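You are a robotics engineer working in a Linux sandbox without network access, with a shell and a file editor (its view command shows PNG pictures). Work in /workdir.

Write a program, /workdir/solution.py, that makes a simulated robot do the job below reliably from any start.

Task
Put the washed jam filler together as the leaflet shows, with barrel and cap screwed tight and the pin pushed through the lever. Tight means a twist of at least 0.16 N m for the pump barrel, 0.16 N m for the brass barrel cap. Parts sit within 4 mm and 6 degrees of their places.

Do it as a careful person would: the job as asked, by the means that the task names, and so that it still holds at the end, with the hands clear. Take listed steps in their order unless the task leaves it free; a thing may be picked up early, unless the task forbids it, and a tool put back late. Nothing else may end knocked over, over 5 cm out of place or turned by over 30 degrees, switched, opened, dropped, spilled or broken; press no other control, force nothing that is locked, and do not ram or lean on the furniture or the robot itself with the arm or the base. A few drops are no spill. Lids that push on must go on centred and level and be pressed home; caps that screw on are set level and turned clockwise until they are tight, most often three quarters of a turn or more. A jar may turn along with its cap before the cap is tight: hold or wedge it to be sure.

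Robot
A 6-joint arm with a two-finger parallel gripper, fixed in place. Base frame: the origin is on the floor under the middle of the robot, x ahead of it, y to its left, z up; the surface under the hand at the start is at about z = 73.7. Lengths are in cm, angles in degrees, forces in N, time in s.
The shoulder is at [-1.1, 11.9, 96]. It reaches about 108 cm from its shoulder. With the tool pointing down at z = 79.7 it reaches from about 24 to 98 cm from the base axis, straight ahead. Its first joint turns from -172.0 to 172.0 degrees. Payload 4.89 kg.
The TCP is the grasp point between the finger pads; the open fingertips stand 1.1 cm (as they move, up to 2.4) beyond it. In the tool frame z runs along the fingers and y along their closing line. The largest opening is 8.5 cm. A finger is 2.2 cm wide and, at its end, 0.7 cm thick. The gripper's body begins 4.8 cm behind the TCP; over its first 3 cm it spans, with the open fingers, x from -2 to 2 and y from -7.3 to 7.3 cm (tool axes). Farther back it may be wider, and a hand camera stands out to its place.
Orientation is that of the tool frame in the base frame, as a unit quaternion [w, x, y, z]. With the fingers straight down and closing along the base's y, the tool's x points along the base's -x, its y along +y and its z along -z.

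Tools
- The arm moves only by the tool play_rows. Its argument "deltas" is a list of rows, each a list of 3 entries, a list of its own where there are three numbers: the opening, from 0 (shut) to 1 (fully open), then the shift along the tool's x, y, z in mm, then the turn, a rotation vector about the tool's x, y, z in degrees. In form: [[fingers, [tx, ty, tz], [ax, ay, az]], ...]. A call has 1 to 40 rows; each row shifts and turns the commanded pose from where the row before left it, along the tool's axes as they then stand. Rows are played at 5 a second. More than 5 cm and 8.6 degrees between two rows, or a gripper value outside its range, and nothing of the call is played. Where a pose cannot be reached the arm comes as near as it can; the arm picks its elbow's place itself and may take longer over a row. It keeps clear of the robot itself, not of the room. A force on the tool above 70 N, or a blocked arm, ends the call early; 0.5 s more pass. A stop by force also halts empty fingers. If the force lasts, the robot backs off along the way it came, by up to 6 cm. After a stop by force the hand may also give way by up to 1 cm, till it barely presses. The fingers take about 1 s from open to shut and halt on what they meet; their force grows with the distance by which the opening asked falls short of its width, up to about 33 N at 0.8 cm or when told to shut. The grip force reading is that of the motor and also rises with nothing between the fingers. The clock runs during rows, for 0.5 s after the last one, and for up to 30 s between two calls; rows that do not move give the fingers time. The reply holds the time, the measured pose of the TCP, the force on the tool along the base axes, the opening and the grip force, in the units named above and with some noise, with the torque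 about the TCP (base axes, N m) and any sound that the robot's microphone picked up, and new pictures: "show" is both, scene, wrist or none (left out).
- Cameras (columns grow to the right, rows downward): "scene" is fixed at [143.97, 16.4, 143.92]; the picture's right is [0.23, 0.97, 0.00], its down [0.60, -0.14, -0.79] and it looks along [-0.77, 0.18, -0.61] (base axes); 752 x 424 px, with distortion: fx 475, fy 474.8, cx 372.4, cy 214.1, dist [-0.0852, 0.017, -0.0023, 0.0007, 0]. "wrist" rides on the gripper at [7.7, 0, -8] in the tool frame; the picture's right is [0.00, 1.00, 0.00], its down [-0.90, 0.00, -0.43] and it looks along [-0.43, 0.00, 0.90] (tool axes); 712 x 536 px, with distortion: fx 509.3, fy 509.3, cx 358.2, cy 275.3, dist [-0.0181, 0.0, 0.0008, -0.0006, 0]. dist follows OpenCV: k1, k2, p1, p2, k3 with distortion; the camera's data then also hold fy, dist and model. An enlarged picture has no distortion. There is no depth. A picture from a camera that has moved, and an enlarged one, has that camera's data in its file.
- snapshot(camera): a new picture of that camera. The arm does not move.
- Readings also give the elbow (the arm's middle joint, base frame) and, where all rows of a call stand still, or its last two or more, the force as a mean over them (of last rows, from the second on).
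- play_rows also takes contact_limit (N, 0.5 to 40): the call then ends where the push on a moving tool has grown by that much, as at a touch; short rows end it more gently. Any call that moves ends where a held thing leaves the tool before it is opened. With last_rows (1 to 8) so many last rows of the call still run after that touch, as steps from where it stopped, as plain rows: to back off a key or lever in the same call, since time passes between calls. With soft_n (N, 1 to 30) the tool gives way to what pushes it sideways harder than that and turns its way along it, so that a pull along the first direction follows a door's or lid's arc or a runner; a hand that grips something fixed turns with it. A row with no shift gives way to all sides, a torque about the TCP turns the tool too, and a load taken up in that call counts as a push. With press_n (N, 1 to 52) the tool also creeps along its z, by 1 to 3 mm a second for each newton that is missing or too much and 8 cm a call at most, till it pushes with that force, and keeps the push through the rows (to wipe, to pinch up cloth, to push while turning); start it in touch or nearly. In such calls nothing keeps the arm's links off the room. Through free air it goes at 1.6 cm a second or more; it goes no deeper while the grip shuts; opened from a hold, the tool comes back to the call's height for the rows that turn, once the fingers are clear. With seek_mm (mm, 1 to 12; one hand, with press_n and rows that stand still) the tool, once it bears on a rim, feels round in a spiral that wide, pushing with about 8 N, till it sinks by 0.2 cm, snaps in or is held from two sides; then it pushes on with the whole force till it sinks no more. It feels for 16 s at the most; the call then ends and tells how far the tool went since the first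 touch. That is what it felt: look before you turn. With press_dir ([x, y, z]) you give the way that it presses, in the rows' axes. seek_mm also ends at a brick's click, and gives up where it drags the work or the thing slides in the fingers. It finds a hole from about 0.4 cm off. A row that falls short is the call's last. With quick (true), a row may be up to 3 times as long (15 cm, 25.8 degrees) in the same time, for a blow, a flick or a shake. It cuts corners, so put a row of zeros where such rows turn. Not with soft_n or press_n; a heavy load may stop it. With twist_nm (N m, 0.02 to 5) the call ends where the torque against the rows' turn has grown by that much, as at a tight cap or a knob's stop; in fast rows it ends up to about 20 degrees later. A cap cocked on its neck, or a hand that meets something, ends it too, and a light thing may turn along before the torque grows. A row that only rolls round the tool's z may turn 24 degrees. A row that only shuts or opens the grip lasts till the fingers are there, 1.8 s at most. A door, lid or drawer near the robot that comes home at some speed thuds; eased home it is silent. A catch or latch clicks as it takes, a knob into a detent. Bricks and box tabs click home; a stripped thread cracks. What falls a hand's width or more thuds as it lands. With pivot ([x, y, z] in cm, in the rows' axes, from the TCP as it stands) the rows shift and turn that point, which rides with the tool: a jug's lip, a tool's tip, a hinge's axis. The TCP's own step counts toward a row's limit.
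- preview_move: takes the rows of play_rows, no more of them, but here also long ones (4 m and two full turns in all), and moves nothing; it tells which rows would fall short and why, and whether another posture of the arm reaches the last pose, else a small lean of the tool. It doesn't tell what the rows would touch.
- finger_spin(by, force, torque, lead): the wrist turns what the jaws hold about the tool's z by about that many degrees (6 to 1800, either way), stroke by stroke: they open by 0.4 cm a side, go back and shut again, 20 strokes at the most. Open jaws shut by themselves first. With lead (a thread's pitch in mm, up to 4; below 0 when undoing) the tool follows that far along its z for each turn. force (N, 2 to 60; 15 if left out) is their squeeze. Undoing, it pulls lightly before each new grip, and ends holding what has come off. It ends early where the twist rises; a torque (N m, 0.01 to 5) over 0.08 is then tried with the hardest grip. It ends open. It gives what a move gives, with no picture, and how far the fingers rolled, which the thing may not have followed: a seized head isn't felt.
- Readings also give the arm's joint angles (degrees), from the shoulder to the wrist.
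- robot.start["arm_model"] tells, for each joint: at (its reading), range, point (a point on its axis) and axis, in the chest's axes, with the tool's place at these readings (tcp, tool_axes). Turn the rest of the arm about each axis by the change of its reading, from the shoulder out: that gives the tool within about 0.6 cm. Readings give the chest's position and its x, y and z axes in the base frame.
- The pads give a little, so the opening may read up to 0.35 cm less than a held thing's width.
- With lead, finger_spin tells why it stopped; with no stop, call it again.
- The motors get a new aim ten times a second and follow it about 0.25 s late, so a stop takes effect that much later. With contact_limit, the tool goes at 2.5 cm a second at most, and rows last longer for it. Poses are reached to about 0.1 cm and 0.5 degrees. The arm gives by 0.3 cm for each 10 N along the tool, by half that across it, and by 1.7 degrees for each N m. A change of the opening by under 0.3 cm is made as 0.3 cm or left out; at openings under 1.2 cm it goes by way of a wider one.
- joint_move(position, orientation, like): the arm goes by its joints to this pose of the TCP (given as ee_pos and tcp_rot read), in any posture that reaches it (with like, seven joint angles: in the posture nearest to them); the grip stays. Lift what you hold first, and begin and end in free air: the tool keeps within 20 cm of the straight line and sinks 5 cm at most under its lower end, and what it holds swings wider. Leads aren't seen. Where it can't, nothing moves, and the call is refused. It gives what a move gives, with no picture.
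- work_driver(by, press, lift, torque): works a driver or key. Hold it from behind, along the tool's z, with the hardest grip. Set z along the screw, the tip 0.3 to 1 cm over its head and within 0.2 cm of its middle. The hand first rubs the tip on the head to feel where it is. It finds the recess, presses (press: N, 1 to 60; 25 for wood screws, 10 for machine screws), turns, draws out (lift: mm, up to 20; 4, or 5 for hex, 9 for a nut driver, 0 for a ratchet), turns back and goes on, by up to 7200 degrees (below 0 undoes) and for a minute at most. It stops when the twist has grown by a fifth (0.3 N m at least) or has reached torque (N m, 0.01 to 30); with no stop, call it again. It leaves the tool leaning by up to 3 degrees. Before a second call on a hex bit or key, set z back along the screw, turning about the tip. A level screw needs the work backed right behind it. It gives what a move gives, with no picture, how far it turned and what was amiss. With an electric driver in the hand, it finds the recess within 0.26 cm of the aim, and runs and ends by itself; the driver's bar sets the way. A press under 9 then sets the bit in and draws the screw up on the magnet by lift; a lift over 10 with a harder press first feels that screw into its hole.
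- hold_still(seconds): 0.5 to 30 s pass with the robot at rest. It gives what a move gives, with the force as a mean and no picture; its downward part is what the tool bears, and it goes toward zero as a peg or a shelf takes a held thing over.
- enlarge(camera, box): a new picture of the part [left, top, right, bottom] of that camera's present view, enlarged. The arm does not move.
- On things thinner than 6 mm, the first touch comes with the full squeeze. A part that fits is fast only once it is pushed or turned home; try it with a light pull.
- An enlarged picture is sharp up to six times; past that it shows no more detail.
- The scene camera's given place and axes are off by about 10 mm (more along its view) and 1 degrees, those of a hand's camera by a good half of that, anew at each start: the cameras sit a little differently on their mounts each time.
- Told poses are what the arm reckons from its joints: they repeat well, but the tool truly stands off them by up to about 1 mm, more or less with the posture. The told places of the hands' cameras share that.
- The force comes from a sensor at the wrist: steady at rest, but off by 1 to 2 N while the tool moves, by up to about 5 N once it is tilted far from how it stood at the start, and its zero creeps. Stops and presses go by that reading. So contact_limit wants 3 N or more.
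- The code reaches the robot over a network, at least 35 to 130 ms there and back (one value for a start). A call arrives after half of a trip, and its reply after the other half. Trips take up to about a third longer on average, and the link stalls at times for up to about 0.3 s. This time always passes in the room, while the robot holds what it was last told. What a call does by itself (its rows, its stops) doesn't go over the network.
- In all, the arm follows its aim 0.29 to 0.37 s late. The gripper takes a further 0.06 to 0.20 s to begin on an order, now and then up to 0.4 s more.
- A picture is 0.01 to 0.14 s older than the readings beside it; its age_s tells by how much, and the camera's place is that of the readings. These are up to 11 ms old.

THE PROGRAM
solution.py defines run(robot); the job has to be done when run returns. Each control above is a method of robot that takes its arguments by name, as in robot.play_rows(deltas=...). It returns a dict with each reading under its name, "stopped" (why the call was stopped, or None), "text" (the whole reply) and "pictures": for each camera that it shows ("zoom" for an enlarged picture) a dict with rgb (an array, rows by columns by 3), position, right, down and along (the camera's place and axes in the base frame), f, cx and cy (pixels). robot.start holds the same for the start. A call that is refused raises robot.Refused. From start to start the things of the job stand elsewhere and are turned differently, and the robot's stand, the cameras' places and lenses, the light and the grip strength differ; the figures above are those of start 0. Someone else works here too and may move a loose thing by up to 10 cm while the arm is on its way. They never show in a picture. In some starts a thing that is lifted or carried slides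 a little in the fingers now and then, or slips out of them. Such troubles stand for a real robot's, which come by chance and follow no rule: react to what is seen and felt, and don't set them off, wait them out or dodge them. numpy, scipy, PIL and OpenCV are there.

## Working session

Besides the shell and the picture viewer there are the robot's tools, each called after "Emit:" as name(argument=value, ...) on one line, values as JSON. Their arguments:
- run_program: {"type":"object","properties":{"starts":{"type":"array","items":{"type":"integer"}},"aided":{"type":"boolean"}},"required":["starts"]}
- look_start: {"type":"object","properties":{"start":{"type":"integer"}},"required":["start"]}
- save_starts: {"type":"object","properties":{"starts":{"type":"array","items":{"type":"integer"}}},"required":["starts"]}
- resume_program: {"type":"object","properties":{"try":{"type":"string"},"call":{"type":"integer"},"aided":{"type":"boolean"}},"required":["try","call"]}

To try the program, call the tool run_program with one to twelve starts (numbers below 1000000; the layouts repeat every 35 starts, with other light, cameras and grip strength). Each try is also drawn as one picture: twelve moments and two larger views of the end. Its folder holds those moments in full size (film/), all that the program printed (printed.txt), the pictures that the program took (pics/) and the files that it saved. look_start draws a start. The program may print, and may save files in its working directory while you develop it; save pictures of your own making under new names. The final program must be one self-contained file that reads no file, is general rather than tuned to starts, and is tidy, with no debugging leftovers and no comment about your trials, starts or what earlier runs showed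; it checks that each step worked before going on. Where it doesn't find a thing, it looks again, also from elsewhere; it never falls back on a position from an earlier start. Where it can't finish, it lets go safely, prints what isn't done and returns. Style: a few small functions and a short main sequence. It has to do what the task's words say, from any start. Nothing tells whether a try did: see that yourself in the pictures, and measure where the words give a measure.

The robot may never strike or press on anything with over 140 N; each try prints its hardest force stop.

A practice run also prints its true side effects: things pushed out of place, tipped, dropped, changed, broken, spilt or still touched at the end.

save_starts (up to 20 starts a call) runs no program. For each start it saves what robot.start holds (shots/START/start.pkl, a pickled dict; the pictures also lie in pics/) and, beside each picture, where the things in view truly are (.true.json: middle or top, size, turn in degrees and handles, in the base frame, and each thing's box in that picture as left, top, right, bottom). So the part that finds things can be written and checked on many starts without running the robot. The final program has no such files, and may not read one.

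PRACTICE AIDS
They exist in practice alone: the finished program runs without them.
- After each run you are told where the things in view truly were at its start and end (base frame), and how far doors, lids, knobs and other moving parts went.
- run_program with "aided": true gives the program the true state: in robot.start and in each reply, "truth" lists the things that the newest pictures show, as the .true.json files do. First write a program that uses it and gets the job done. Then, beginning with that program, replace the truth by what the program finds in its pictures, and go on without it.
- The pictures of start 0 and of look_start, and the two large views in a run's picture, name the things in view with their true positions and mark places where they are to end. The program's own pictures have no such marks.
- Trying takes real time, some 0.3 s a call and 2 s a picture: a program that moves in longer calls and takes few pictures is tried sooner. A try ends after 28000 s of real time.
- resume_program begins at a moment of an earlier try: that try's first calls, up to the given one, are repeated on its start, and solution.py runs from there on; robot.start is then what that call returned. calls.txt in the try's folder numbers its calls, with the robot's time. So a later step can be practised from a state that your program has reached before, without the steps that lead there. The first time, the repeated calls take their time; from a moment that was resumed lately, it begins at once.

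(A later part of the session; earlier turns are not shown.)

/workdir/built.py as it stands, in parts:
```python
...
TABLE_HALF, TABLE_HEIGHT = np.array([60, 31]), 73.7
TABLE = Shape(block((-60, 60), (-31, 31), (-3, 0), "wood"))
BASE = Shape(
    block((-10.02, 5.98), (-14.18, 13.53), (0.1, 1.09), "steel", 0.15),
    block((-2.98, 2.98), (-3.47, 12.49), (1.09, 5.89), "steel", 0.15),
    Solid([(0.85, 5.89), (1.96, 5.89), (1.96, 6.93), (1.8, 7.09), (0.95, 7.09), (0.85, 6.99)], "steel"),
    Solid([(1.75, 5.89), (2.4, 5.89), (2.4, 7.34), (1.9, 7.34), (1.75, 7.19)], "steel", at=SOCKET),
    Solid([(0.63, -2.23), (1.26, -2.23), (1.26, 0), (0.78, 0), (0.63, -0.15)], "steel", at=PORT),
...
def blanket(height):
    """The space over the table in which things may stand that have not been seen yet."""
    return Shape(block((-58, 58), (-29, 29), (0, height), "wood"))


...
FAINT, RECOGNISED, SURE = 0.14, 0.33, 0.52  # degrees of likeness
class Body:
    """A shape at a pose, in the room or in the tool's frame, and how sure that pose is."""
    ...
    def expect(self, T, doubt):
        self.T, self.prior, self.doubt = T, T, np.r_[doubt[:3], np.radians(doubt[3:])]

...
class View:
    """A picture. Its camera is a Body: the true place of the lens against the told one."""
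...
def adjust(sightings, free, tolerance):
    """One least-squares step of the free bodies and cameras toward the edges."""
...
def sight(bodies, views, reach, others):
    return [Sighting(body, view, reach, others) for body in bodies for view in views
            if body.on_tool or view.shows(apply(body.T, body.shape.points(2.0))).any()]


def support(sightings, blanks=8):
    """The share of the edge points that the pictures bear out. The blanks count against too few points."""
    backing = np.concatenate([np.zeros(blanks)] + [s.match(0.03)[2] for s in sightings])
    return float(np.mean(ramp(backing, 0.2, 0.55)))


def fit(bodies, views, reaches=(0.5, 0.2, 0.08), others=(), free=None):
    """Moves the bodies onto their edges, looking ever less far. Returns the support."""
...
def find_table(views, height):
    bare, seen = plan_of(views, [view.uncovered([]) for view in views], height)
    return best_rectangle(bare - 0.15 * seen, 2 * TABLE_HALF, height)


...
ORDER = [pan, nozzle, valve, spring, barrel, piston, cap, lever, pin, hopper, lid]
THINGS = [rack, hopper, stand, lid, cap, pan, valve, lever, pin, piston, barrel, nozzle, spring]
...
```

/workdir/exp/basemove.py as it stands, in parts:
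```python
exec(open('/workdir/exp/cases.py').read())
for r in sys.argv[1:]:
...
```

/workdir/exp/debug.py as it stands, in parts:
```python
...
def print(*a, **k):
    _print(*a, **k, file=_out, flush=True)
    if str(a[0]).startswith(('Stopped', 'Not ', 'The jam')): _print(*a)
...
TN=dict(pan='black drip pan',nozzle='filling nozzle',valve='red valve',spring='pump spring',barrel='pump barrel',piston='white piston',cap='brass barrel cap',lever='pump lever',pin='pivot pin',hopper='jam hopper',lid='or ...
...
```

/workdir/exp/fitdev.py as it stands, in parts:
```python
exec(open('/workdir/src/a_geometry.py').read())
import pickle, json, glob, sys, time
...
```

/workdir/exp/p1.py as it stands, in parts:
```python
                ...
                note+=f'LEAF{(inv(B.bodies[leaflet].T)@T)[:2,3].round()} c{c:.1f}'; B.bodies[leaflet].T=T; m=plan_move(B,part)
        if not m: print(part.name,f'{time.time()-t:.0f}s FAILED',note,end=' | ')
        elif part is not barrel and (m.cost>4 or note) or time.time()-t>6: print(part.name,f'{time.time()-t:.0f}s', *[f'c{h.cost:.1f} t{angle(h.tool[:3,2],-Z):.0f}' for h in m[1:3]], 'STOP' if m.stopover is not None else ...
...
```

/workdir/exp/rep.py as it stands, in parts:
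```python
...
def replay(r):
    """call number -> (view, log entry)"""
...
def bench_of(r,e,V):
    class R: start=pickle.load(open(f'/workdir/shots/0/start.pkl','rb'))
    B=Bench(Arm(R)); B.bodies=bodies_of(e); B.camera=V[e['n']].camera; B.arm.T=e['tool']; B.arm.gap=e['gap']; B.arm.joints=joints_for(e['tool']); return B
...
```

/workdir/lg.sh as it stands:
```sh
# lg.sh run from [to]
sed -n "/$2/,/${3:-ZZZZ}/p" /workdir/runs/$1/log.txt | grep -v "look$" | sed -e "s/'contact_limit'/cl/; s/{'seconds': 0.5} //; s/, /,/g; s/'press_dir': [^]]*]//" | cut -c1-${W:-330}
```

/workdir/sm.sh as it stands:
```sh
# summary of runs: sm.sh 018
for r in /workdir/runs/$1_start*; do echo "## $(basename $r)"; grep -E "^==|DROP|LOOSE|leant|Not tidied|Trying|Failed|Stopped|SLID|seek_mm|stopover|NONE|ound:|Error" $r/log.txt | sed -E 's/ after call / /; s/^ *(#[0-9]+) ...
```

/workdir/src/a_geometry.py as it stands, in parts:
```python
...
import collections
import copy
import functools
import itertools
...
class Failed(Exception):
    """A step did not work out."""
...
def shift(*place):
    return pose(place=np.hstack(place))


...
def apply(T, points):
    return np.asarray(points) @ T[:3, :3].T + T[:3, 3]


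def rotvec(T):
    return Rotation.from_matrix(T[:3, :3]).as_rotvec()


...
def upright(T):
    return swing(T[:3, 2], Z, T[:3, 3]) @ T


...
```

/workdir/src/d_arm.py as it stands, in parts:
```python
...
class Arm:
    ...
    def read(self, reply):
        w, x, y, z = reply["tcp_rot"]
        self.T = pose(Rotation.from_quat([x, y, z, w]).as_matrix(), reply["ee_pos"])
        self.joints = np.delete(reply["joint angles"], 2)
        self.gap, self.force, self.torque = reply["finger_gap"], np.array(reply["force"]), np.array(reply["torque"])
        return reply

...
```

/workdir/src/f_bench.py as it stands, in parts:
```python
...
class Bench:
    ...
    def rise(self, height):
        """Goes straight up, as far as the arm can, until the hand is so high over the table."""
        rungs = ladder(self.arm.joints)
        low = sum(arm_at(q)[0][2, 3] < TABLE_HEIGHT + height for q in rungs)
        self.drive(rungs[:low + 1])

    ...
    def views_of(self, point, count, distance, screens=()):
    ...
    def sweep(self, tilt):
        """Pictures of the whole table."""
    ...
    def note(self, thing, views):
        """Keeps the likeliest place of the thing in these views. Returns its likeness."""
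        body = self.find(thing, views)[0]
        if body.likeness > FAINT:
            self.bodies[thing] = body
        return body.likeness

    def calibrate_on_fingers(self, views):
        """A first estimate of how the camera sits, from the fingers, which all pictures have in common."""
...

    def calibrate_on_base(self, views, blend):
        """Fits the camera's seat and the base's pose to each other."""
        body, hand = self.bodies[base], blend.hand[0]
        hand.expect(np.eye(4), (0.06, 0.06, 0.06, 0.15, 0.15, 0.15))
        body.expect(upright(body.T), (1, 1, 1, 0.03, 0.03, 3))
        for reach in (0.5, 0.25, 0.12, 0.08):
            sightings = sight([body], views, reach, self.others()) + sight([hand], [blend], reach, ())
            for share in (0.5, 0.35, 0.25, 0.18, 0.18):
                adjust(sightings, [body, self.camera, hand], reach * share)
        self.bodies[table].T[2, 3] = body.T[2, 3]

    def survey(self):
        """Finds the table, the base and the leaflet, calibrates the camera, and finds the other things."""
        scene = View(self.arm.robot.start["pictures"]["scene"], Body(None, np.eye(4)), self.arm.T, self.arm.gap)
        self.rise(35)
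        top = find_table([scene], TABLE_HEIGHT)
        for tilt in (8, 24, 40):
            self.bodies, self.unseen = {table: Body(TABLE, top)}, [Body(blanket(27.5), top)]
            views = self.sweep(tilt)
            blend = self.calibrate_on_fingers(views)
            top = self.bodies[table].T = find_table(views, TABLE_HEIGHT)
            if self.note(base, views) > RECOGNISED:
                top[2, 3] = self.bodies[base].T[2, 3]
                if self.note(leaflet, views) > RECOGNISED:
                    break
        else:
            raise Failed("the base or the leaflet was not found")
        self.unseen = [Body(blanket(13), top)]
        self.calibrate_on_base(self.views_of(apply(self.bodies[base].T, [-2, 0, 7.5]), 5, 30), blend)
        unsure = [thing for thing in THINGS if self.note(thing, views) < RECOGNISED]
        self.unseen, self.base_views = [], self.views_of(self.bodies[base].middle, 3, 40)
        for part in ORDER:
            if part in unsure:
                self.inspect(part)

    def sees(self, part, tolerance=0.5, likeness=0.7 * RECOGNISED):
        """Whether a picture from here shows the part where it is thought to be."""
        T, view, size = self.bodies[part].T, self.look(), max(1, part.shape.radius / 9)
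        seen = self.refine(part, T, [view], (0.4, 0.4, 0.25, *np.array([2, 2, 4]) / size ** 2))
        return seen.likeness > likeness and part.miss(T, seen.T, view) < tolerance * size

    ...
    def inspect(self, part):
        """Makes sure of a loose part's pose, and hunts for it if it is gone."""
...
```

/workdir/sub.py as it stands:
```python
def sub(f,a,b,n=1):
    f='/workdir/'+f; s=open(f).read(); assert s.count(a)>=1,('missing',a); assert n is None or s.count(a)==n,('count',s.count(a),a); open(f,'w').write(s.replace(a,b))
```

Emit:
run_program(starts=[78,84,82,71,76,77], aided=true)

```text
start 78: the program ran to its end; ended at 343 s after 162 calls; force stops 0; side effects: none; picture: runs/022_start78/film.png
truly, at the start (base frame, cm): jam filler base middle [33.5, 65.5, 83.5], turned 180.0 degrees; black drip pan middle [8.0, 55.9, 75.2], turned 137.0 degrees; filling nozzle middle [53.0, 71.2, 75.4], turned -62.0 degrees; red valve middle [20.5, 62.5, 75.9], turned 60.0 degrees; pump spring middle [13.0, 70.8, 76.1], turned -23.0 degrees; white piston middle [0.4, 68.4, 77.2], turned -161.0 degrees; pump lever middle [76.2, 62.1, 75.6], turned -21.0 degrees; pivot pin middle [78.7, 75.1, 75.1], turned -62.0 degrees; jam hopper middle [40.7, 40.3, 80.3], turned -22.0 degrees; orange hopper lid middle [75.1, 47.9, 76.0], turned -172.0 degrees; pump barrel middle [-3.2, 57.3, 76.8], turned 146.0 degrees; brass barrel cap middle [19.9, 82.0, 75.2], turned -43.0 degrees
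truly, at the end (base frame, cm): jam filler base middle [33.5, 65.5, 83.5], turned 180.0 degrees; black drip pan middle [8.0, 55.9, 75.2], turned 137.0 degrees; filling nozzle middle [53.0, 71.2, 75.4], turned -62.0 degrees; red valve middle [20.5, 62.5, 75.9], turned 60.0 degrees; pump spring middle [13.0, 70.8, 76.1], turned -23.0 degrees; white piston middle [0.4, 68.4, 77.2], turned -161.0 degrees; pump lever middle [76.2, 62.1, 75.6], turned -21.0 degrees; pivot pin middle [78.7, 75.1, 75.1], turned -62.0 degrees; jam hopper middle [40.7, 40.3, 80.3], turned -22.0 degrees; orange hopper lid middle [75.1, 47.9, 76.0], turned -172.0 degrees; pump barrel middle [-3.2, 57.3, 76.8], turned 146.0 degrees; brass barrel cap middle [19.9, 82.0, 75.2], turned -43.0 degrees; green drying rack middle [65.7, 67.1, 75.7], turned 179.0 degrees; green hopper stand middle [51.3, 50.9, 75.0], turned 176.0 degrees
Stopped: the nozzle was not found.
Not fitted: drip pan, nozzle, valve, spring, barrel, piston, cap, lever, pin, hopper, lid.

start 84: the program ran to its end; ended at 3545 s after 1552 calls; force stops 0; side effects: none; picture: runs/022_start84/film.png
truly, at the start (base frame, cm): jam filler base middle [31.3, 77.5, 83.3], turned -178.0 degrees; black drip pan middle [-9.0, 70.5, 75.1], turned 159.0 degrees; filling nozzle middle [28.9, 52.5, 75.3], turned 16.0 degrees; red valve middle [1.2, 88.4, 75.8], turned 137.0 degrees; pump spring middle [11.7, 80.3, 76.0], turned -111.0 degrees; white piston middle [11.5, 87.7, 77.0], turned -116.0 degrees; pump lever middle [70.7, 75.1, 75.5], turned 155.0 degrees; pivot pin middle [62.9, 85.8, 75.6], turned 117.0 degrees; jam hopper middle [40.8, 47.7, 80.2], turned -174.0 degrees; orange hopper lid middle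 [59.2, 49.1, 75.8], turned -92.0 degrees; pump barrel middle [11.5, 70.1, 76.6], turned -175.0 degrees; brass barrel cap middle [0.3, 81.6, 75.0], turned -162.0 degrees
truly, at the end (base frame, cm): jam filler base middle [31.3, 77.5, 83.3], turned -178.0 degrees; black drip pan middle [29.0, 87.2, 76.3], turned 2.0 degrees; filling nozzle middle [29.1, 85.5, 78.6], turned -178.0 degrees; white piston middle [29.3, 77.1, 87.8], turned -126.0 degrees; pump lever middle [29.5, 77.1, 91.2], turned -179.0 degrees; pivot pin middle [36.8, 78.2, 91.2], turned -178.0 degrees; jam hopper middle [29.7, 67.6, 86.2], turned -153.0 degrees; orange hopper lid middle [59.5, 65.4, 76.0], turned -81.0 degrees; pump barrel middle [29.3, 77.1, 83.7], turned -58.0 degrees; brass barrel cap middle [29.3, 77.1, 87.0], turned -176.0 degrees; jam filler leaflet middle [0.8, 47.7, 87.4], turned 180.0 degrees
Stopped: the lid is no longer where it was.
Not fitted: lid.

start 82: the program ran to its end; ended at 2998 s after 1288 calls; force stops 0; side effects: none; picture: runs/022_start82/film.png
truly, at the start (base frame, cm): jam filler base middle [34.7, 65.3, 82.4], turned 177.0 degrees; black drip pan middle [14.4, 58.3, 74.2], turned -1.0 degrees; filling nozzle middle [49.6, 75.2, 74.4], turned -10.0 degrees; red valve middle [9.8, 74.5, 74.9], turned -138.0 degrees; pump spring middle [5.6, 65.9, 75.1], turned -108.0 degrees; white piston middle [14.7, 85.0, 76.1], turned -19.0 degrees; pump lever middle [69.6, 78.1, 74.5], turned -156.0 degrees; pivot pin middle [55.4, 85.2, 74.0], turned 71.0 degrees; jam hopper middle [53.8, 41.8, 79.3], turned 84.0 degrees; orange hopper lid middle [77.7, 44.8, 74.9], turned 179.0 degrees; pump barrel middle [18.8, 72.7, 75.7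], turned 156.0 degrees; brass barrel cap middle [7.4, 83.0, 74.1], turned -178.0 degrees; jam filler leaflet middle [7.8, 41.3, 86.5], turned 173.0 degrees; green hopper stand middle [54.8, 56.0, 74.0], turned 174.0 degrees
truly, at the end (base frame, cm): jam filler base middle [34.6, 65.3, 82.4], turned 177.0 degrees; black drip pan middle [33.2, 75.2, 75.4], turned 177.0 degrees; filling nozzle middle [33.0, 73.4, 77.7], turned -177.0 degrees; white piston middle [32.6, 65.1, 86.9], turned -38.0 degrees; pump lever middle [32.8, 65.0, 90.3], turned 176.0 degrees; pivot pin middle [40.2, 65.5, 90.3], turned 179.0 degrees; jam hopper middle [32.1, 55.6, 85.3], turned -160.0 degrees; orange hopper lid middle [32.1, 55.6, 92.2], turned -147.0 degrees; pump barrel middle [32.6, 65.0, 82.8], turned -134.0 degrees; brass barrel cap middle [32.6, 65.0, 86.1], turned 159.0 degrees; jam filler leaflet middle [7.6, 41.1, 86.5], turned 174.0 degrees
Stopped: the arm did not arrive (None).
Not fitted: hopper, lid.

start 71: the program ran to its end; ended at 1780 s after 1035 calls; force stops 0; side effects: jf valve on the floor; picture: runs/022_start71/film.png
truly, at the start (base frame, cm): jam filler base middle [47.1, -67.9, 83.0], turned -136.0 degrees; black drip pan middle [37.2, -86.3, 74.8], turned 148.0 degrees; filling nozzle middle [70.4, -30.3, 75.0], turned 90.0 degrees; red valve middle [32.6, -57.2, 75.5], turned -142.0 degrees; pump spring middle [29.3, -79.2, 75.7], turned 90.0 degrees; white piston middle [28.2, -91.9, 76.7], turned 4.0 degrees; pump lever middle [61.6, -41.8, 76.1], turned -61.0 degrees; pivot pin middle [71.9, -39.2, 74.7], turned 59.0 degrees; jam hopper middle [69.7, -64.9, 80.4], turned -132.0 degrees; orange hopper lid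 middle [78.4, -48.7, 75.5], turned -133.0 degrees; pump barrel middle [25.0, -70.6, 76.3], turned -117.0 degrees; brass barrel cap middle [13.5, -90.6, 74.7], turned 126.0 degrees; green drying rack middle [59.3, -42.9, 75.2], turned -142.0 degrees
truly, at the end (base frame, cm): jam filler base middle [47.1, -67.9, 83.0], turned -136.0 degrees; black drip pan middle [39.0, -62.3, 76.0], turned -136.0 degrees; filling nozzle middle [40.1, -63.6, 78.3], turned -136.0 degrees; pump spring middle [29.3, -79.2, 75.7], turned 90.0 degrees; white piston middle [28.2, -91.9, 76.7], turned 4.0 degrees; pump lever middle [61.6, -41.8, 76.1], turned -61.0 degrees; pivot pin middle [72.0, -39.2, 74.7], turned 59.0 degrees; jam hopper middle [69.7, -64.9, 80.4], turned -132.0 degrees; orange hopper lid middle [78.4, -48.7, 75.5], turned -133.0 degrees; pump barrel middle [25.0, -70.6, 76.3], turned -117.0 degrees; brass barrel cap middle [13.5, -90.6, 74.7], turned 126.0 degrees
Stopped: the valve was not found.
Not fitted: valve, spring, barrel, piston, cap, lever, pin, hopper, lid.

start 76: the program ran to its end; ended at 2116 s after 850 calls; force stops 0; side effects: none; picture: runs/022_start76/film.png
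truly, at the start (base frame, cm): jam filler base middle [62.1, 36.5, 83.0], turned 131.0 degrees; black drip pan middle [39.9, 45.1, 74.8], turned 41.0 degrees; filling nozzle middle [84.9, 10.1, 75.6], turned 151.0 degrees; red valve middle [61.5, 51.3, 75.5], turned 112.0 degrees; pump spring middle [47.0, 65.5, 75.7], turned 62.0 degrees; white piston middle [52.6, 55.7, 76.7], turned 114.0 degrees; pump lever middle [74.6, 29.2, 74.8], turned -131.0 degrees; pivot pin middle [87.0, 33.1, 74.7], turned -134.0 degrees; jam hopper middle [48.3, 16.9, 79.9], turned -107.0 degrees; orange hopper lid middle [59.9, -0.7, 75.5], turned -72.0 degrees; pump barrel middle [33.6, 63.4, 76.3], turned 93.0 degrees; brass barrel cap middle [50.5, 42.6, 74.7], turned -138.0 degrees; green hopper stand middle [65.1, 15.8, 74.6], turned 131.0 degrees
truly, at the end (base frame, cm): jam filler base middle [62.1, 36.4, 83.0], turned 131.0 degrees; black drip pan middle [68.2, 44.4, 76.0], turned -49.0 degrees; filling nozzle middle [66.8, 43.2, 78.3], turned 132.0 degrees; white piston middle [60.5, 37.6, 87.5], turned 102.0 degrees; pump lever middle [60.6, 37.5, 90.9], turned 131.0 degrees; pivot pin middle [66.1, 32.7, 90.9], turned 131.0 degrees; jam hopper middle [53.4, 31.4, 85.9], turned -37.0 degrees; orange hopper lid middle [53.3, 31.3, 92.8], turned -28.0 degrees; pump barrel middle [60.5, 37.7, 83.4], turned -29.0 degrees; brass barrel cap middle [60.5, 37.7, 86.7], turned -102.0 degrees; green hopper stand middle [65.2, 15.8, 74.6], turned 131.0 degrees; green drying rack middle [83.8, 20.3, 75.2], turned 131.0 degrees
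The jam filler is put together.

start 77: the program ran to its end; ended at 4581 s after 2305 calls; force stops 0; side effects: jf pin on the floor; picture: runs/022_start77/film.png
truly, at the start (base frame, cm): jam filler base middle [22.6, 80.4, 83.3], turned 170.0 degrees; black drip pan middle [-15.0, 75.1, 75.1], turned -81.0 degrees; filling nozzle middle [40.5, 86.1, 75.3], turned 128.0 degrees; red valve middle [9.1, 93.5, 75.8], turned -141.0 degrees; pump spring middle [-1.1, 71.8, 76.0], turned 146.0 degrees; white piston middle [-14.0, 83.9, 77.0], turned -148.0 degrees; pump lever middle [57.2, 76.4, 75.6], turned 50.0 degrees; jam hopper middle [38.8, 51.0, 80.2], turned 149.0 degrees; orange hopper lid middle [59.5, 59.8, 75.8], turned 55.0 degrees; pump barrel middle [22.6, 56.4, 76.6], turned 53.0 degrees; brass barrel cap middle [7.0, 75.2, 75.0], turned -10.0 degrees; jam filler leaflet middle [-7.8, 53.7, 87.4], turned 170.0 degrees
truly, at the end (base frame, cm): jam filler base middle [22.6, 80.4, 83.3], turned 170.0 degrees; black drip pan middle [22.3, 90.4, 76.3], turned 169.0 degrees; filling nozzle middle [22.1, 88.6, 78.6], turned -65.0 degrees; pump lever middle [20.8, 80.3, 91.2], turned 170.0 degrees; jam hopper middle [38.8, 51.0, 80.2], turned 149.0 degrees; orange hopper lid middle [59.5, 59.8, 75.8], turned 55.0 degrees; pump barrel middle [20.5, 80.4, 83.7], turned -124.0 degrees; brass barrel cap middle [20.5, 80.4, 87.0], turned -30.0 degrees; jam filler leaflet middle [-7.9, 53.6, 87.4], turned 170.0 degrees
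Stopped: the pin was not found.
Not fitted: pin, hopper, lid.
```

```bash
cd /workdir; ./sm.sh 022 | cut -c1-1500; grep " fit nozzle" runs/022_start78/log.txt | cut -c1-140 | head -12; grep camera runs/022_start78/log.txt
```

```text
## 022_start71
pan 37|arm did not arrive (stopped in row 7: the held thing left the tool; the commanded pose is now the measured one|nozzle 97|valve 123|DROP valve [  1. -15.  15.]|15x valve was not found.|Stopped: the valve was not found.|
## 022_start76
pan 37|DROP pan [ -1. -10.   8.]|nozzle 98|valve 124|DROP valve [ 0. -0. 13.]|stopover|spring 203|DROP spring [ 7. -3. 15.]|barrel 263|stopover|piston 377|arm did not arrive (stopped in row 4: the held thing left the tool; the commanded pose is now the measured one|cap 436|lever 512|lever did not come up.|stopover|#594 SEEK the tool went since the first touch: [0.02, -0.02, -1.18] stopped in row 8: it sank and bears again,|pin 610|#629 SEEK the tool went since the first touch: [-0.01, 0.01, -0.08] stopped in row 8: it sank and bears again,|hopper 640|DROP hopper [ 5.  8. 41.]|stopover|arm did not arrive (stopped in row 10: the held thing left the tool; the commanded pose is now the measured on|stopover|lid 755|lid did not come up.|DROP lid [-11.  11.  25.]|
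## 022_start77
pan 37|DROP pan [41.  7. 28.]|nozzle 97|nozzle gone.|NONE|DROP nozzle [ -0. -14.   8.]|fingers missed the nozzle.|valve 334|DROP valve [ 0.  0. 15.]|stopover|spring 413|barrel 438|stopover|Trying again: a move was refused (row 1 steps farther than a row can; nothing moved).|piston 587|DROP piston [ 8. -1. 20.]|cap 648|lever 727|pin 752|DROP pin [ 2. -8. 25.]|15x pin was not found.|Stopped: the pin was not found.|
## 022_start78
Stopped: the nozzle was not found.|
## 022_start82
pan 37|DROP pan [ -1. -19.  40.]|2x NONE|2x stopover|nozzle 156|DROP nozzle [ -4. -12.  12.]|valve 217|spring 244|barrel 269|stopover|DROP barrel [19. -3. 10.]|stopover|piston 412|cap 437|DROP cap [ 12. -11.  14.]|lever 554|2x NONE|Trying again: there is no way to grip the lever.|stopover|pin 620|stopover|hopper 665|DROP hopper [-3.  9. 21.]|lid 726|DROP lid [-0. 10. 23.]| review [745, 747, 749] base 0.76/0.12 pan 0.69/0.11 nozzle 0.68/0.19 lever 0.83/0.05 pin 0.64/0.06 hopper 0.1|5x hopper was not found.|10x arm did not arrive (None).|Stopped: the arm did not arrive (None).|11x arm did not arrive (None).|
## 022_start84
pan 37|DROP pan [25. -5. 33.]|stopover|fingers missed the drip pan.|nozzle 122|valve 155|spring 180|barrel 205|stopover|arm did not arrive (stopped in row 26: the held thing left the tool; the commanded pose is now the measured on|2x NONE|2x stopover|piston 373|DROP piston [ 8. -7. 18.]|cap 433|DROP cap [13. -5. 17.]|lever 551|NONE|arm did not arrive (stopped in row 10: the held thing left the tool; the commanded pose is now the measured on|NONE|pin 649|stopover|DROP pin [20.  4.  8.]|#704 SEEK the tool went since the first touch: [0.13, -3.05, -0.29] stopped in row 8: it sank and bears again,|hopper 715|lid 741|DROP lid [ 0. 10. 35.]| review [760, 762, 764] base 0.69/0.05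 pan 0.67/0.09 nozzle 0.57/0.27 lever 0.72/0.09 pin 0.66/0.15 hopper 0.3|5x hopper was not found.|stopover|hopper did not come up.|stopover|6x NONE|Trying again: there is no way to grip the lid.|2x NONE|lid gone.|2x NONE|lid gone.|2x NONE|lid gone.|2x NONE|lid gone.|Stopped: the lid gone.|
 fit nozzle 0.31 [16.58 83.78 75.4 ] z[-0.99  0.11 -0.06] [3, 5, 7, 9, 11, 13, 15, 17, 19, 21]  err 38.5 [0.19] 2s
 fit nozzle 0.37 [17.07 85.12 74.18] z[ 1.   -0.   -0.04] [39, 41]  err 38.6 [0.22, 0.2] 1s
 fit nozzle 0.33 [30.77 83.73 75.72] z[-0.98  0.13 -0.16] [43, 45, 47]  err 25.5 [0.27] 1s
 fit nozzle 0.25 [81.3  54.81 75.98] z[-0.41  0.9   0.13] [49, 51, 53]  err 32.7 [np.float64(0.16)] 1s
 fit nozzle 0.11 [39.07 63.84 92.6 ] z[-0.01 -0.68  0.73] [55, 57, 59] sifted err 23.3 [np.float64(0.09), np.float64(0.09)] 6s
 fit nozzle 0.31 [80.82 76.22 76.33] z[-1.    0.07 -0.03] [61, 63]  err 28.3 [np.float64(0.21), np.float64(0.06)] 1s
 fit nozzle 0.30 [89.47 77.64 76.3 ] z[-1.    0.04  0.04] [65, 67, 69]  err 37.0 [np.float64(0.23)] 1s
 fit nozzle 0.21 [92.86 76.64 75.69] z[ 0.17 -0.98 -0.14] [71, 73]  err 40.2 [np.float64(0.05)] 1s
 fit nozzle 0.26 [78.26 79.8  75.33] z[ 0.99 -0.12  0.07] [75, 77, 79]  err 26.7 [np.float64(0.18), np.float64(0.16)] 1s
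 fit nozzle 0.51 [-17.46  85.76  75.31] z[ 0.99  0.03 -0.15] [81, 83, 85, 87, 89, 91, 93, 95, 97, 99]  err 71.9 [np.float64(0.3)] 2s
 fit nozzle 0.28 [-18.06  86.07  75.61] z[ 1.   -0.03  0.01] [102, 104]  err 72.6 [np.float64(0.22)] 1s
 fit nozzle 0.27 [-18.49  86.07  75.95] z[ 1.   -0.02  0.07] [106, 108, 110]  err 73.0 [np.float64(0.22), np.float64(0.21)] 1s
 camera [ 0.65 -0.37  0.89] [-0.06  0.37  0.16] hand [0.01 0.05 0.03] base [31.14 64.66 74.66] z[ 0. -0.  1.] x[-1.   -0.01  0.  ] [0.78, 0.38, 0.14, 0.09, 0.16]
```

```bash
cd /workdir && grep -v "look$" runs/022_start78/log.txt | sed -n '1,34p' | sed 's/, /,/g; s/ M\[[^]]*\]//' | cut -c1-150; python3 exp/rep.py 022_start78 .6 23 25 27 29 31 21
```

```text
  #1 t2 play4  p[61.71,13.0,109.16] F[-0.5,0.2,-0.6] g8.53/0.0 
  #2 t4 play8  p[54.81,36.38,107.37] F[-0.1,-1.3,-0.1] g8.53/0.0 
  #4 t7 play7  p[34.14,37.87,107.37] F[-0.5,-1.1,0.0] g8.53/0.0 
  #6 t9 play7  p[13.45,39.39,107.43] F[-0.1,-0.7,-0.1] g8.53/0.0 
  #8 t11 play7  p[-7.07,41.19,107.31] F[-0.5,-0.7,0.1] g8.53/0.1 
  #10 t14 play10  p[-4.51,68.97,107.28] F[-0.5,-1.2,0.5] g8.53/0.1 
  #12 t17 play7  p[16.41,67.2,107.46] F[-1.0,-0.5,0.7] g8.53/0.1 
  #14 t19 play7  p[36.82,65.56,107.47] F[-0.7,-0.9,0.1] g8.53/0.1 
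  #16 t21 play6  p[53.91,60.99,106.92] F[-1.1,-0.3,0.4] g8.53/0.0 
  #18 t24 play6  p[64.36,50.26,111.52] F[-0.2,1.0,0.3] g8.53/0.0 
  #20 t26 play6  p[71.3,32.88,106.91] F[-0.5,0.2,0.4] g8.53/0.1 
 fit base 0.60 [33.24 64.89 84.32] z[-0.  0.  1.] [3,5,7,9,11,13,15,17,19,21]  err 1.1 [] 9s
 fit leaflet 0.59 [ 3.98 35.72 88.37] z[0.01 0.01 1.  ] [3,5,7,9,11,13,15,17,19,21]  err 0.9 [] 3s
  #22 t42 play14  p[29.46,58.21,101.1] F[0.5,0.2,0.0] g8.53/0.0 
  #24 t46 play15  p[27.67,69.29,101.08] F[-0.3,0.1,-0.1] g8.53/0.0 
  #26 t53 play28  p[40.12,62.05,101.1] F[-0.7,0.3,-0.1] g8.53/0.0 
  #28 t56 play10  p[40.78,70.89,99.91] F[-0.1,-1.0,-0.1] g8.53/0.0 
  #30 t60 play15  p[40.31,52.26,96.58] F[0.6,0.5,0.0] g8.53/0.0 
 camera [ 0.65 -0.37  0.89] [-0.06  0.37  0.16] hand [0.01 0.05 0.03] base [31.14 64.66 74.66] z[ 0. -0.  1.] x[-1.   -0.01  0.  ] [0.78,0.38,0.14,0.0
 fit rack 0.72 [65.03 66.88 76.19] z[0.01 0.02 1.  ] [3,5,7,9,11,13,15,17,19,21]  err 0.9 [] 4s
 fit hopper 0.72 [40.26 40.12 80.73] z[ 0.01 -0.    1.  ] [3,5,7,9,11,13,15,17,19,21]  err 0.6 [] 3s
 fit stand 0.96 [50.85 50.74 75.6 ] z[-0.01 -0.    1.  ] [3,5,7,9,11,13,15,17,19,21]  err 0.8 [0.12,0.07] 2s
 fit lid 0.87 [74.51 47.86 76.51] z[ 0.01 -0.    1.  ] [3,5,7,9,11,13,15,17,19,21]  err 0.8 [0.07] 1s
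 fit cap 0.79 [19.49 81.56 75.61] z[ 0. -0.  1.] [3,5,7,9,11,13,15,17,19,21]  err 0.7 [] 1s
 fit pan 0.83 [ 7.61 55.47 75.81] z[-0.    0.01  1.  ] [3,5,7,9,11,13,15,17,19,21]  err 0.8 [] 2s
 fit valve 0.75 [20.07 62.14 76.39] z[ 0. -0.  1.] [3,5,7,9,11,13,15,17,19,21]  err 0.7 [0.05] 2s
 fit lever 0.59 [75.57 62.09 76.  ] z[ 0.93 -0.37 -0.02] [3,5,7,9,11,13,15,17,19,21]  err 0.7 [0.35,0.29] 4s
 fit pin 0.75 [77.98 74.93 75.38] z[-0.87 -0.48  0.  ] [3,5,7,9,11,13,15,17,19,21]  err 0.8 [] 1s
 fit piston 0.70 [ 0.1  67.94 77.61] z[-0. -0.  1.] [3,5,7,9,11,13,15,17,19,21]  err 0.7 [0.34,0.21] 2s
 fit barrel 0.62 [-3.39 56.77 77.17] z[-0.83  0.56  0.01] [3,5,7,9,11,13,15,17,19,21]  err 0.7 [0.1] 2s
 fit nozzle 0.31 [16.58 83.78 75.4 ] z[-0.99  0.11 -0.06] [3,5,7,9,11,13,15,17,19,21]  err 38.5 [0.19] 2s
 fit spring 0.82 [12.76 70.45 76.43] z[0. 0. 1.] [3,5,7,9,11,13,15,17,19,21]  err 0.5 [0.11,0.11] 1s
  #32 t88 play6  p[35.36,52.48,110.75] F[-0.3,0.1,-0.5] g8.53/0.1 
  #34 t92 play15  p[20.51,65.01,110.7] F[0.1,0.2,0.0] g8.53/0.0 
```

View /workdir/v/a.png

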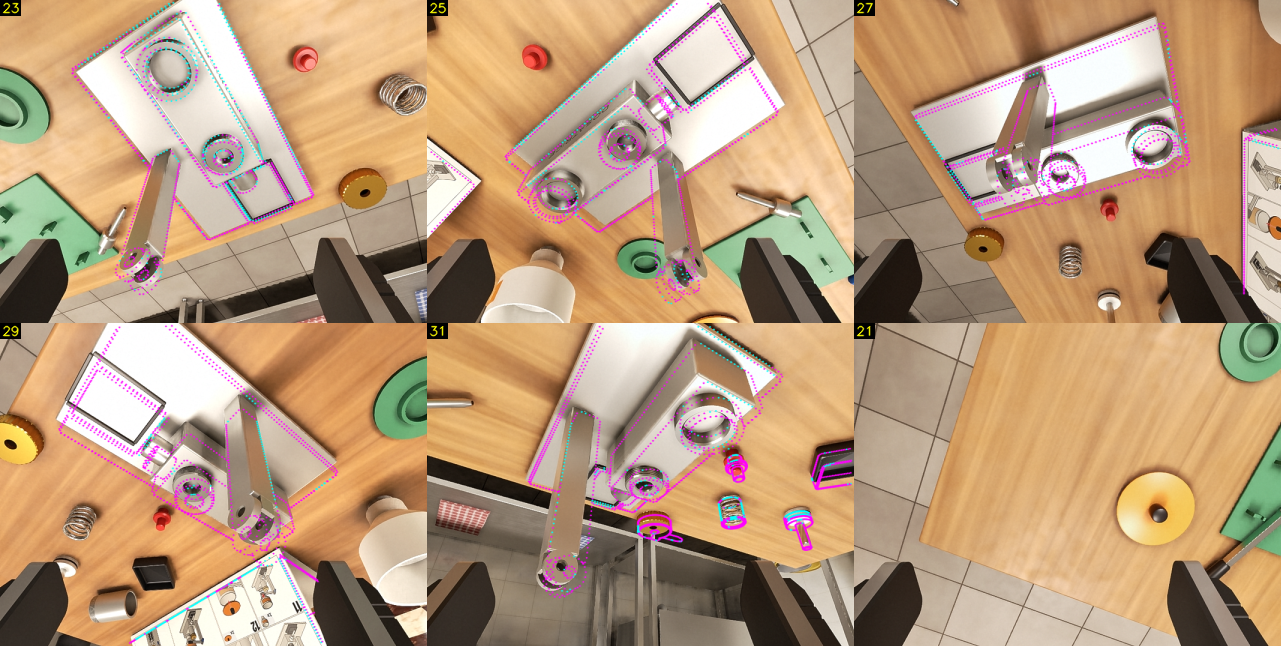

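```bash
cd /workdir && python3 - <<'E'
from sub import sub
s=open('src/f_bench.py').read()
a=s.index("    def calibrate_on_base"); b=s.index("    def sees")
s=s[:a]+'''    def calibrate_on_base(self, views, blend):
        """Fits the base to each view alone, then the camera's seat and the base's pose to all. Returns whether they agree."""
        body, hand, others, sightings = self.bodies[base], blend.hand[0], self.others(base), []
        for view in views:
            alone = [Body(BASE, shift(hop) @ body.T, (1, 1, 1, 1, 1, 1)) for hop in (0 * X, X, Y, -X, -Y)]
            sightings += sight([max(alone, key=lambda one: fit([one], [view], (1.2, 0.5, 0.2), others))], [view], 0, others)
        for sighting in sightings:
            sighting.body = body
        hand.expect(np.eye(4), (0.06, 0.06, 0.06, 0.15, 0.15, 0.15))
        body.expect(upright(body.T), (1, 1, 1, 0.03, 0.03, 3))
        for tolerance in (2, 1, 0.5, 0.25):
            adjust(sightings, [body, self.camera], tolerance)
        for reach in (0.5, 0.25, 0.12, 0.08):
            sightings = sight([body], views, reach, others) + sight([hand], [blend], reach, ())
            for share in (0.5, 0.35, 0.25, 0.18, 0.18):
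                adjust(sightings, [body, self.camera, hand], reach * share)
        self.bodies[table].T[2, 3] = body.T[2, 3]
        return min(support([sighting]) for sighting in sightings[:-1]) > SURE

    def survey(self):
        """Finds the table, the base and the leaflet, calibrates the camera, and finds the other things."""
        scene = View(self.arm.robot.start["pictures"]["scene"], Body(None, np.eye(4)), self.arm.T, self.arm.gap)
        top = find_table([scene], TABLE_HEIGHT)
        for tilt in (8, 24, 40):
            self.rise(35)
            self.bodies, self.unseen = {table: Body(TABLE, top)}, [Body(blanket(27.5), top)]
            views = self.sweep(tilt)
            blend = self.calibrate_on_fingers(views)
            top = self.bodies[table].T = find_table(views, TABLE_HEIGHT)
            if self.note(base, views) < RECOGNISED:
                continue
            top[2, 3], middle = self.bodies[base].T[2, 3], apply(self.bodies[base].T, [-2, 0, 7.5])
            self.unseen = [Body(blanket(13), top)]
            if self.note(leaflet, views) > RECOGNISED and self.calibrate_on_base(self.views_of(middle, 5, 30), blend):
                break
        else:
            raise Failed("the base or the leaflet was not made out")
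        unsure = [thing for thing in THINGS if self.note(thing, views) < RECOGNISED]
        self.unseen, self.base_views = [], self.views_of(self.bodies[base].middle, 3, 40)
        for part in ORDER:
            if part in unsure:
                with contextlib.suppress(Failed):  # it is sought again when its turn comes
                    self.inspect(part)

'''+s[b:]
open('src/f_bench.py','w').write(s)
sub('src/a_geometry.py','import copy\n','import contextlib\nimport copy\n')
E
./build.sh; grep -h "^ camera" runs/0{18,19,20,22}_*/log.txt | sed -E 's/ base.*x\[[^]]*\]//; s/ camera//' | awk '{print}' | sed -E 's/.*hand//' | sort | awk 'NR%3==0' | tr '\n' ' '
cat > exp/cal.py <<'E'
exec(open('/workdir/exp/cases.py').read())
rng=np.random.default_rng(1)
for r in sys.argv[1:]:
    V,E=replay(r); keys=sorted(E); sw=[n for n in keys if 'base' not in E[n]['bodies']]; ns=keys[len(sw):len(sw)+5]; e=E[ns[0]]
    B=bench_of('',e,V); blend=B.calibrate_on_fingers([V[n] for n in sw]); C0=B.camera.T; T0=B.bodies[base].T
    print(r,'fingers',C0[:3,3].round(2),np.degrees(rotvec(C0)).round(2),round(support(sight(blend.hand,[blend],.06,())),2),'was',E[keys[-1]]['camera'][:3,3].round(2))
    for k in range(3):
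        d=rng.normal(0,.5,3)*(k>0); B.camera.T=shift(d)@C0; B.bodies[base].T=shift(V[sw[3]].told[:3,:3]@d)@T0; t=time.time()
        ok=B.calibrate_on_base([V[n] for n in ns],blend)
        print('  ',d.round(1),ok,B.camera.T[:3,3].round(2),np.degrees(rotvec(B.camera.T)).round(2),[round(support(sight([B.bodies[base]], [V[n]], .1, ())), 2) for n in ns],round(support(sight(blend.hand,[blend],.06,())),2),(B.bodies[base].middle-e['truth'][TN['base']]['centre']).round(2),f'{time.time()-t:.0f}s')
E
export OMP_NUM_THREADS=1 OPENBLAS_NUM_THREADS=1; (python3 exp/cal.py 022_start{78,84} > /tmp/a.txt & python3 exp/cal.py 020_start{45,47} > /tmp/b.txt; wait); cat /tmp/a.txt /tmp/b.txt
```

```text
1834 solution.py
 [-0.04 -0.   -0.07] [0.81, 0.73, 0.72, 0.82, 0.76]  [-0.05  0.01 -0.02] [0.82, 0.76, 0.64, 0.75, 0.71]  [-0.06  0.   -0.01] [0.82, 0.75, 0.75, 0.8, 0.77]  [-0.06 -0.02 -0.06] [0.83, 0.71, 0.77, 0.78, 0.76]  [-0.07  0.02 -0.04] [0.84, 0.77, 0.68, 0.77, 0.72]  [-0.07 -0.04 -0.04] [0.83, 0.72, 0.76, 0.79, 0.77]  [-0.08 -0.01 -0.04] [0.78, 0.7, 0.74, 0.76, 0.74]  [-0.08 -0.04  0.01] [0.79, 0.62, 0.72, 0.77, 0.79]  [-0.09  0.01 -0.03] [0.86, 0.8, 0.77, 0.86, 0.75]  [-0.1   0.01  0.05] [0.76, 0.79, 0.68, 0.77, 0.76]  [0.01 0.05 0.03] [0.78, 0.38, 0.14, 0.09, 0.16] 022_start78 fingers [ 0.6  -0.29  0.81] [ 0.11  0.18 -0.1 ] 0.46 was [ 0.65 -0.37  0.89]
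   [0. 0. 0.] True [0.82 0.02 1.16] [-0.1  -0.06  0.11] [0.79, 0.79, 0.67, 0.75, 0.79] 0.64 [0.03 0.   0.14] 3s
   [-0.7  0.5  0.2] True [0.82 0.02 1.16] [-0.1  -0.06  0.11] [0.79, 0.79, 0.67, 0.75, 0.79] 0.64 [0.03 0.   0.14] 3s
   [-0.3  0.3  0.2] True [0.82 0.02 1.16] [-0.1  -0.06  0.11] [0.79, 0.79, 0.67, 0.75, 0.79] 0.64 [0.03 0.   0.14] 3s
022_start84 fingers [-0.17  0.82 -0.31] [-0.06 -0.24 -0.29] 0.76 was [-0.15  0.89 -0.32]
   [0. 0. 0.] True [-0.15  0.89 -0.32] [-0.16 -0.36 -0.32] [0.81, 0.75, 0.78, 0.75, 0.78] 0.76 [-0.   -0.02  0.13] 3s
   [-0.4 -0.1 -0.2] True [-0.15  0.89 -0.32] [-0.16 -0.36 -0.32] [0.81, 0.75, 0.78, 0.76, 0.78] 0.76 [-0.   -0.02  0.13] 3s
   [ 0.3  0.  -0.1] True [-0.15  0.89 -0.32] [-0.16 -0.36 -0.32] [0.81, 0.75, 0.78, 0.75, 0.78] 0.76 [-0.   -0.02  0.13] 3s
020_start45 fingers [ 0.52  0.37 -0.94] [-0.07  0.31 -0.07] 0.77 was [ 0.44  0.39 -0.98]
   [0. 0. 0.] True [ 0.44  0.39 -0.98] [-0.38  0.64 -0.11] [0.81, 0.72, 0.72, 0.82, 0.76] 0.77 [ 0.07 -0.04  0.17] 3s
   [-0.7  0.5  0.2] True [ 0.44  0.39 -0.98] [-0.38  0.64 -0.11] [0.81, 0.72, 0.72, 0.82, 0.76] 0.77 [ 0.07 -0.04  0.17] 3s
   [-0.3  0.3  0.2] True [ 0.44  0.39 -0.98] [-0.38  0.64 -0.11] [0.81, 0.72, 0.72, 0.82, 0.76] 0.77 [ 0.07 -0.04  0.17] 3s
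020_start47 fingers [ 0.29  0.12 -0.74] [-0.05 -0.01  0.18] 0.75 was [ 0.3   0.21 -0.75]
   [0. 0. 0.] True [ 0.3   0.21 -0.75] [-0.03 -0.12  0.37] [0.85, 0.77, 0.64, 0.72, 0.73] 0.75 [-0.    0.    0.14] 3s
   [-0.4 -0.1 -0.2] True [ 0.3   0.21 -0.75] [-0.03 -0.12  0.37] [0.85, 0.77, 0.64, 0.72, 0.73] 0.75 [-0.    0.    0.14] 3s
   [ 0.3  0.  -0.1] True [ 0.3   0.21 -0.75] [-0.03 -0.12  0.37] [0.85, 0.77, 0.64, 0.72, 0.73] 0.75 [-0.    0.    0.14] 3s
```

```bash
cd /workdir && f(){ grep -v "look$" runs/$1/log.txt | grep -m1 -B$3 -A$4 "$2" | sed "s/, /,/g; s/'contact_limit'/cl/; s/; the commanded.*//" | cut -c1-${5:-190}; echo; }; f 022_start77 "refused" 42 1 | sed -n '1,9p;40,44p'; f 022_start82 "arrive (None)" 4 5 420
```

```text
  #481 t1020 play3  p[20.49,80.37,86.86] F[1.75,-0.04,-0.07] M[0.0,0.23,0.05] g4.87/36.6 
  #482 t1021 play3  p[20.49,80.37,86.86] F[1.35,0.44,-0.11] M[-0.14,0.17,0.06] g4.87/36.6 
  #483 t1022 play3  p[20.49,80.37,86.86] F[1.38,0.5,-0.2] M[-0.06,0.19,0.06] g4.87/36.7 
  #484 t1024 play3  p[20.49,80.37,86.86] F[1.72,0.47,-0.57] M[-0.1,0.23,0.06] g4.87/36.3 
  #485 t1025 play3  p[20.48,80.37,86.86] F[1.48,0.16,-0.29] M[-0.05,0.21,0.05] g4.87/36.2 
  #486 t1027 play24 {'press_n': 5,'twist_nm': 0.15} p[20.48,80.38,86.85] F[1.1,0.2,-0.3] M[-0.02,0.17,-0.02] g4.87/36.5 stopped in row 5: the torque grew by the amount asked
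  #487 t1029 play3  p[20.48,80.38,86.85] F[1.66,0.35,-0.37] M[-0.03,0.29,0.07] g4.87/36.3 
  #488 t1030 play3  p[20.48,80.38,86.85] F[1.83,0.69,-0.51] M[-0.1,0.26,0.05] g4.87/36.6 
  #489 t1031 play3  p[20.48,80.38,86.84] F[1.49,0.41,-0.68] M[-0.04,0.15,0.05] g4.87/36.4 
  #520 t1072 play3  p[20.48,80.4,86.83] F[1.22,0.14,-0.22] M[0.01,0.12,0.07] g4.87/36.6 
  #521 t1074 play3  p[20.48,80.4,86.83] F[1.59,0.44,0.08] M[-0.06,0.2,0.05] g4.87/36.9 
  #522 t1075 play3  p[20.48,80.4,86.83] F[1.31,0.35,0.1] M[-0.1,0.16,0.02] g5.83/0.1 
Trying again: a move was refused (row 1 steps farther than a row can; nothing moved).
  #523 t1085 play38  p[10.64,75.87,110.21] F[1.4,0.0,-0.8] M[0.01,0.16,0.04] g5.83/0.0 
  #1242 t2892 play12  p[31.03,49.96,101.61] F[-0.6,-0.3,0.6] M[0.02,-0.08,-0.01] g8.52/0.0 
  #1244 t2896 play15  p[37.77,55.6,101.73] F[-0.8,0.1,0.4] M[-0.03,-0.11,0.01] g8.52/0.2 
 fit hopper 0.15 [20.46 29.62 79.93] z[-0.09  0.01  1.  ] [1243,1245]  err 29.0 [np.float64(0.14),np.float64(0.11)] 3s
  #1246 t2904 play28  p[15.7,19.69,92.36] F[-2.0,0.1,0.2] M[-0.05,-0.26,0.01] g8.52/0.1 out of reach,approached as far as the arm can: row 17 (row 17: the arm would meet the robot's body; short by 2.7 cm and 7.0 degrees)
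Trying again: the arm did not arrive (None).
  #1247 t2905 play36  p[15.7,19.7,92.36] F[-1.9,-0.2,0.6] M[-0.03,-0.27,0.0] g8.52/0.1 out of reach,approached as far as the arm can: row 1 (row 1: the arm would meet the robot's body; short by 3.0 cm and 0.0 degrees)
Trying again: the arm did not arrive (None).
  #1248 t2907 play40  p[15.7,19.7,92.36] F[-2.1,0.0,0.4] M[-0.04,-0.28,0.0] g8.52/0.2 out of reach,approached as far as the arm can: row 1 (row 1: the arm would meet the robot's body; short by 3.0 cm and 0.0 degrees)
Trying again: the arm did not arrive (None).
  #1249 t2909 play36  p[15.7,19.7,92.36] F[-1.8,0.1,0.2] M[-0.03,-0.22,0.01] g8.52/0.1 out of reach,approached as far as the arm can: row 1 (row 1: the arm would meet the robot's body; short by 3.0 cm and 0.0 degrees)
```

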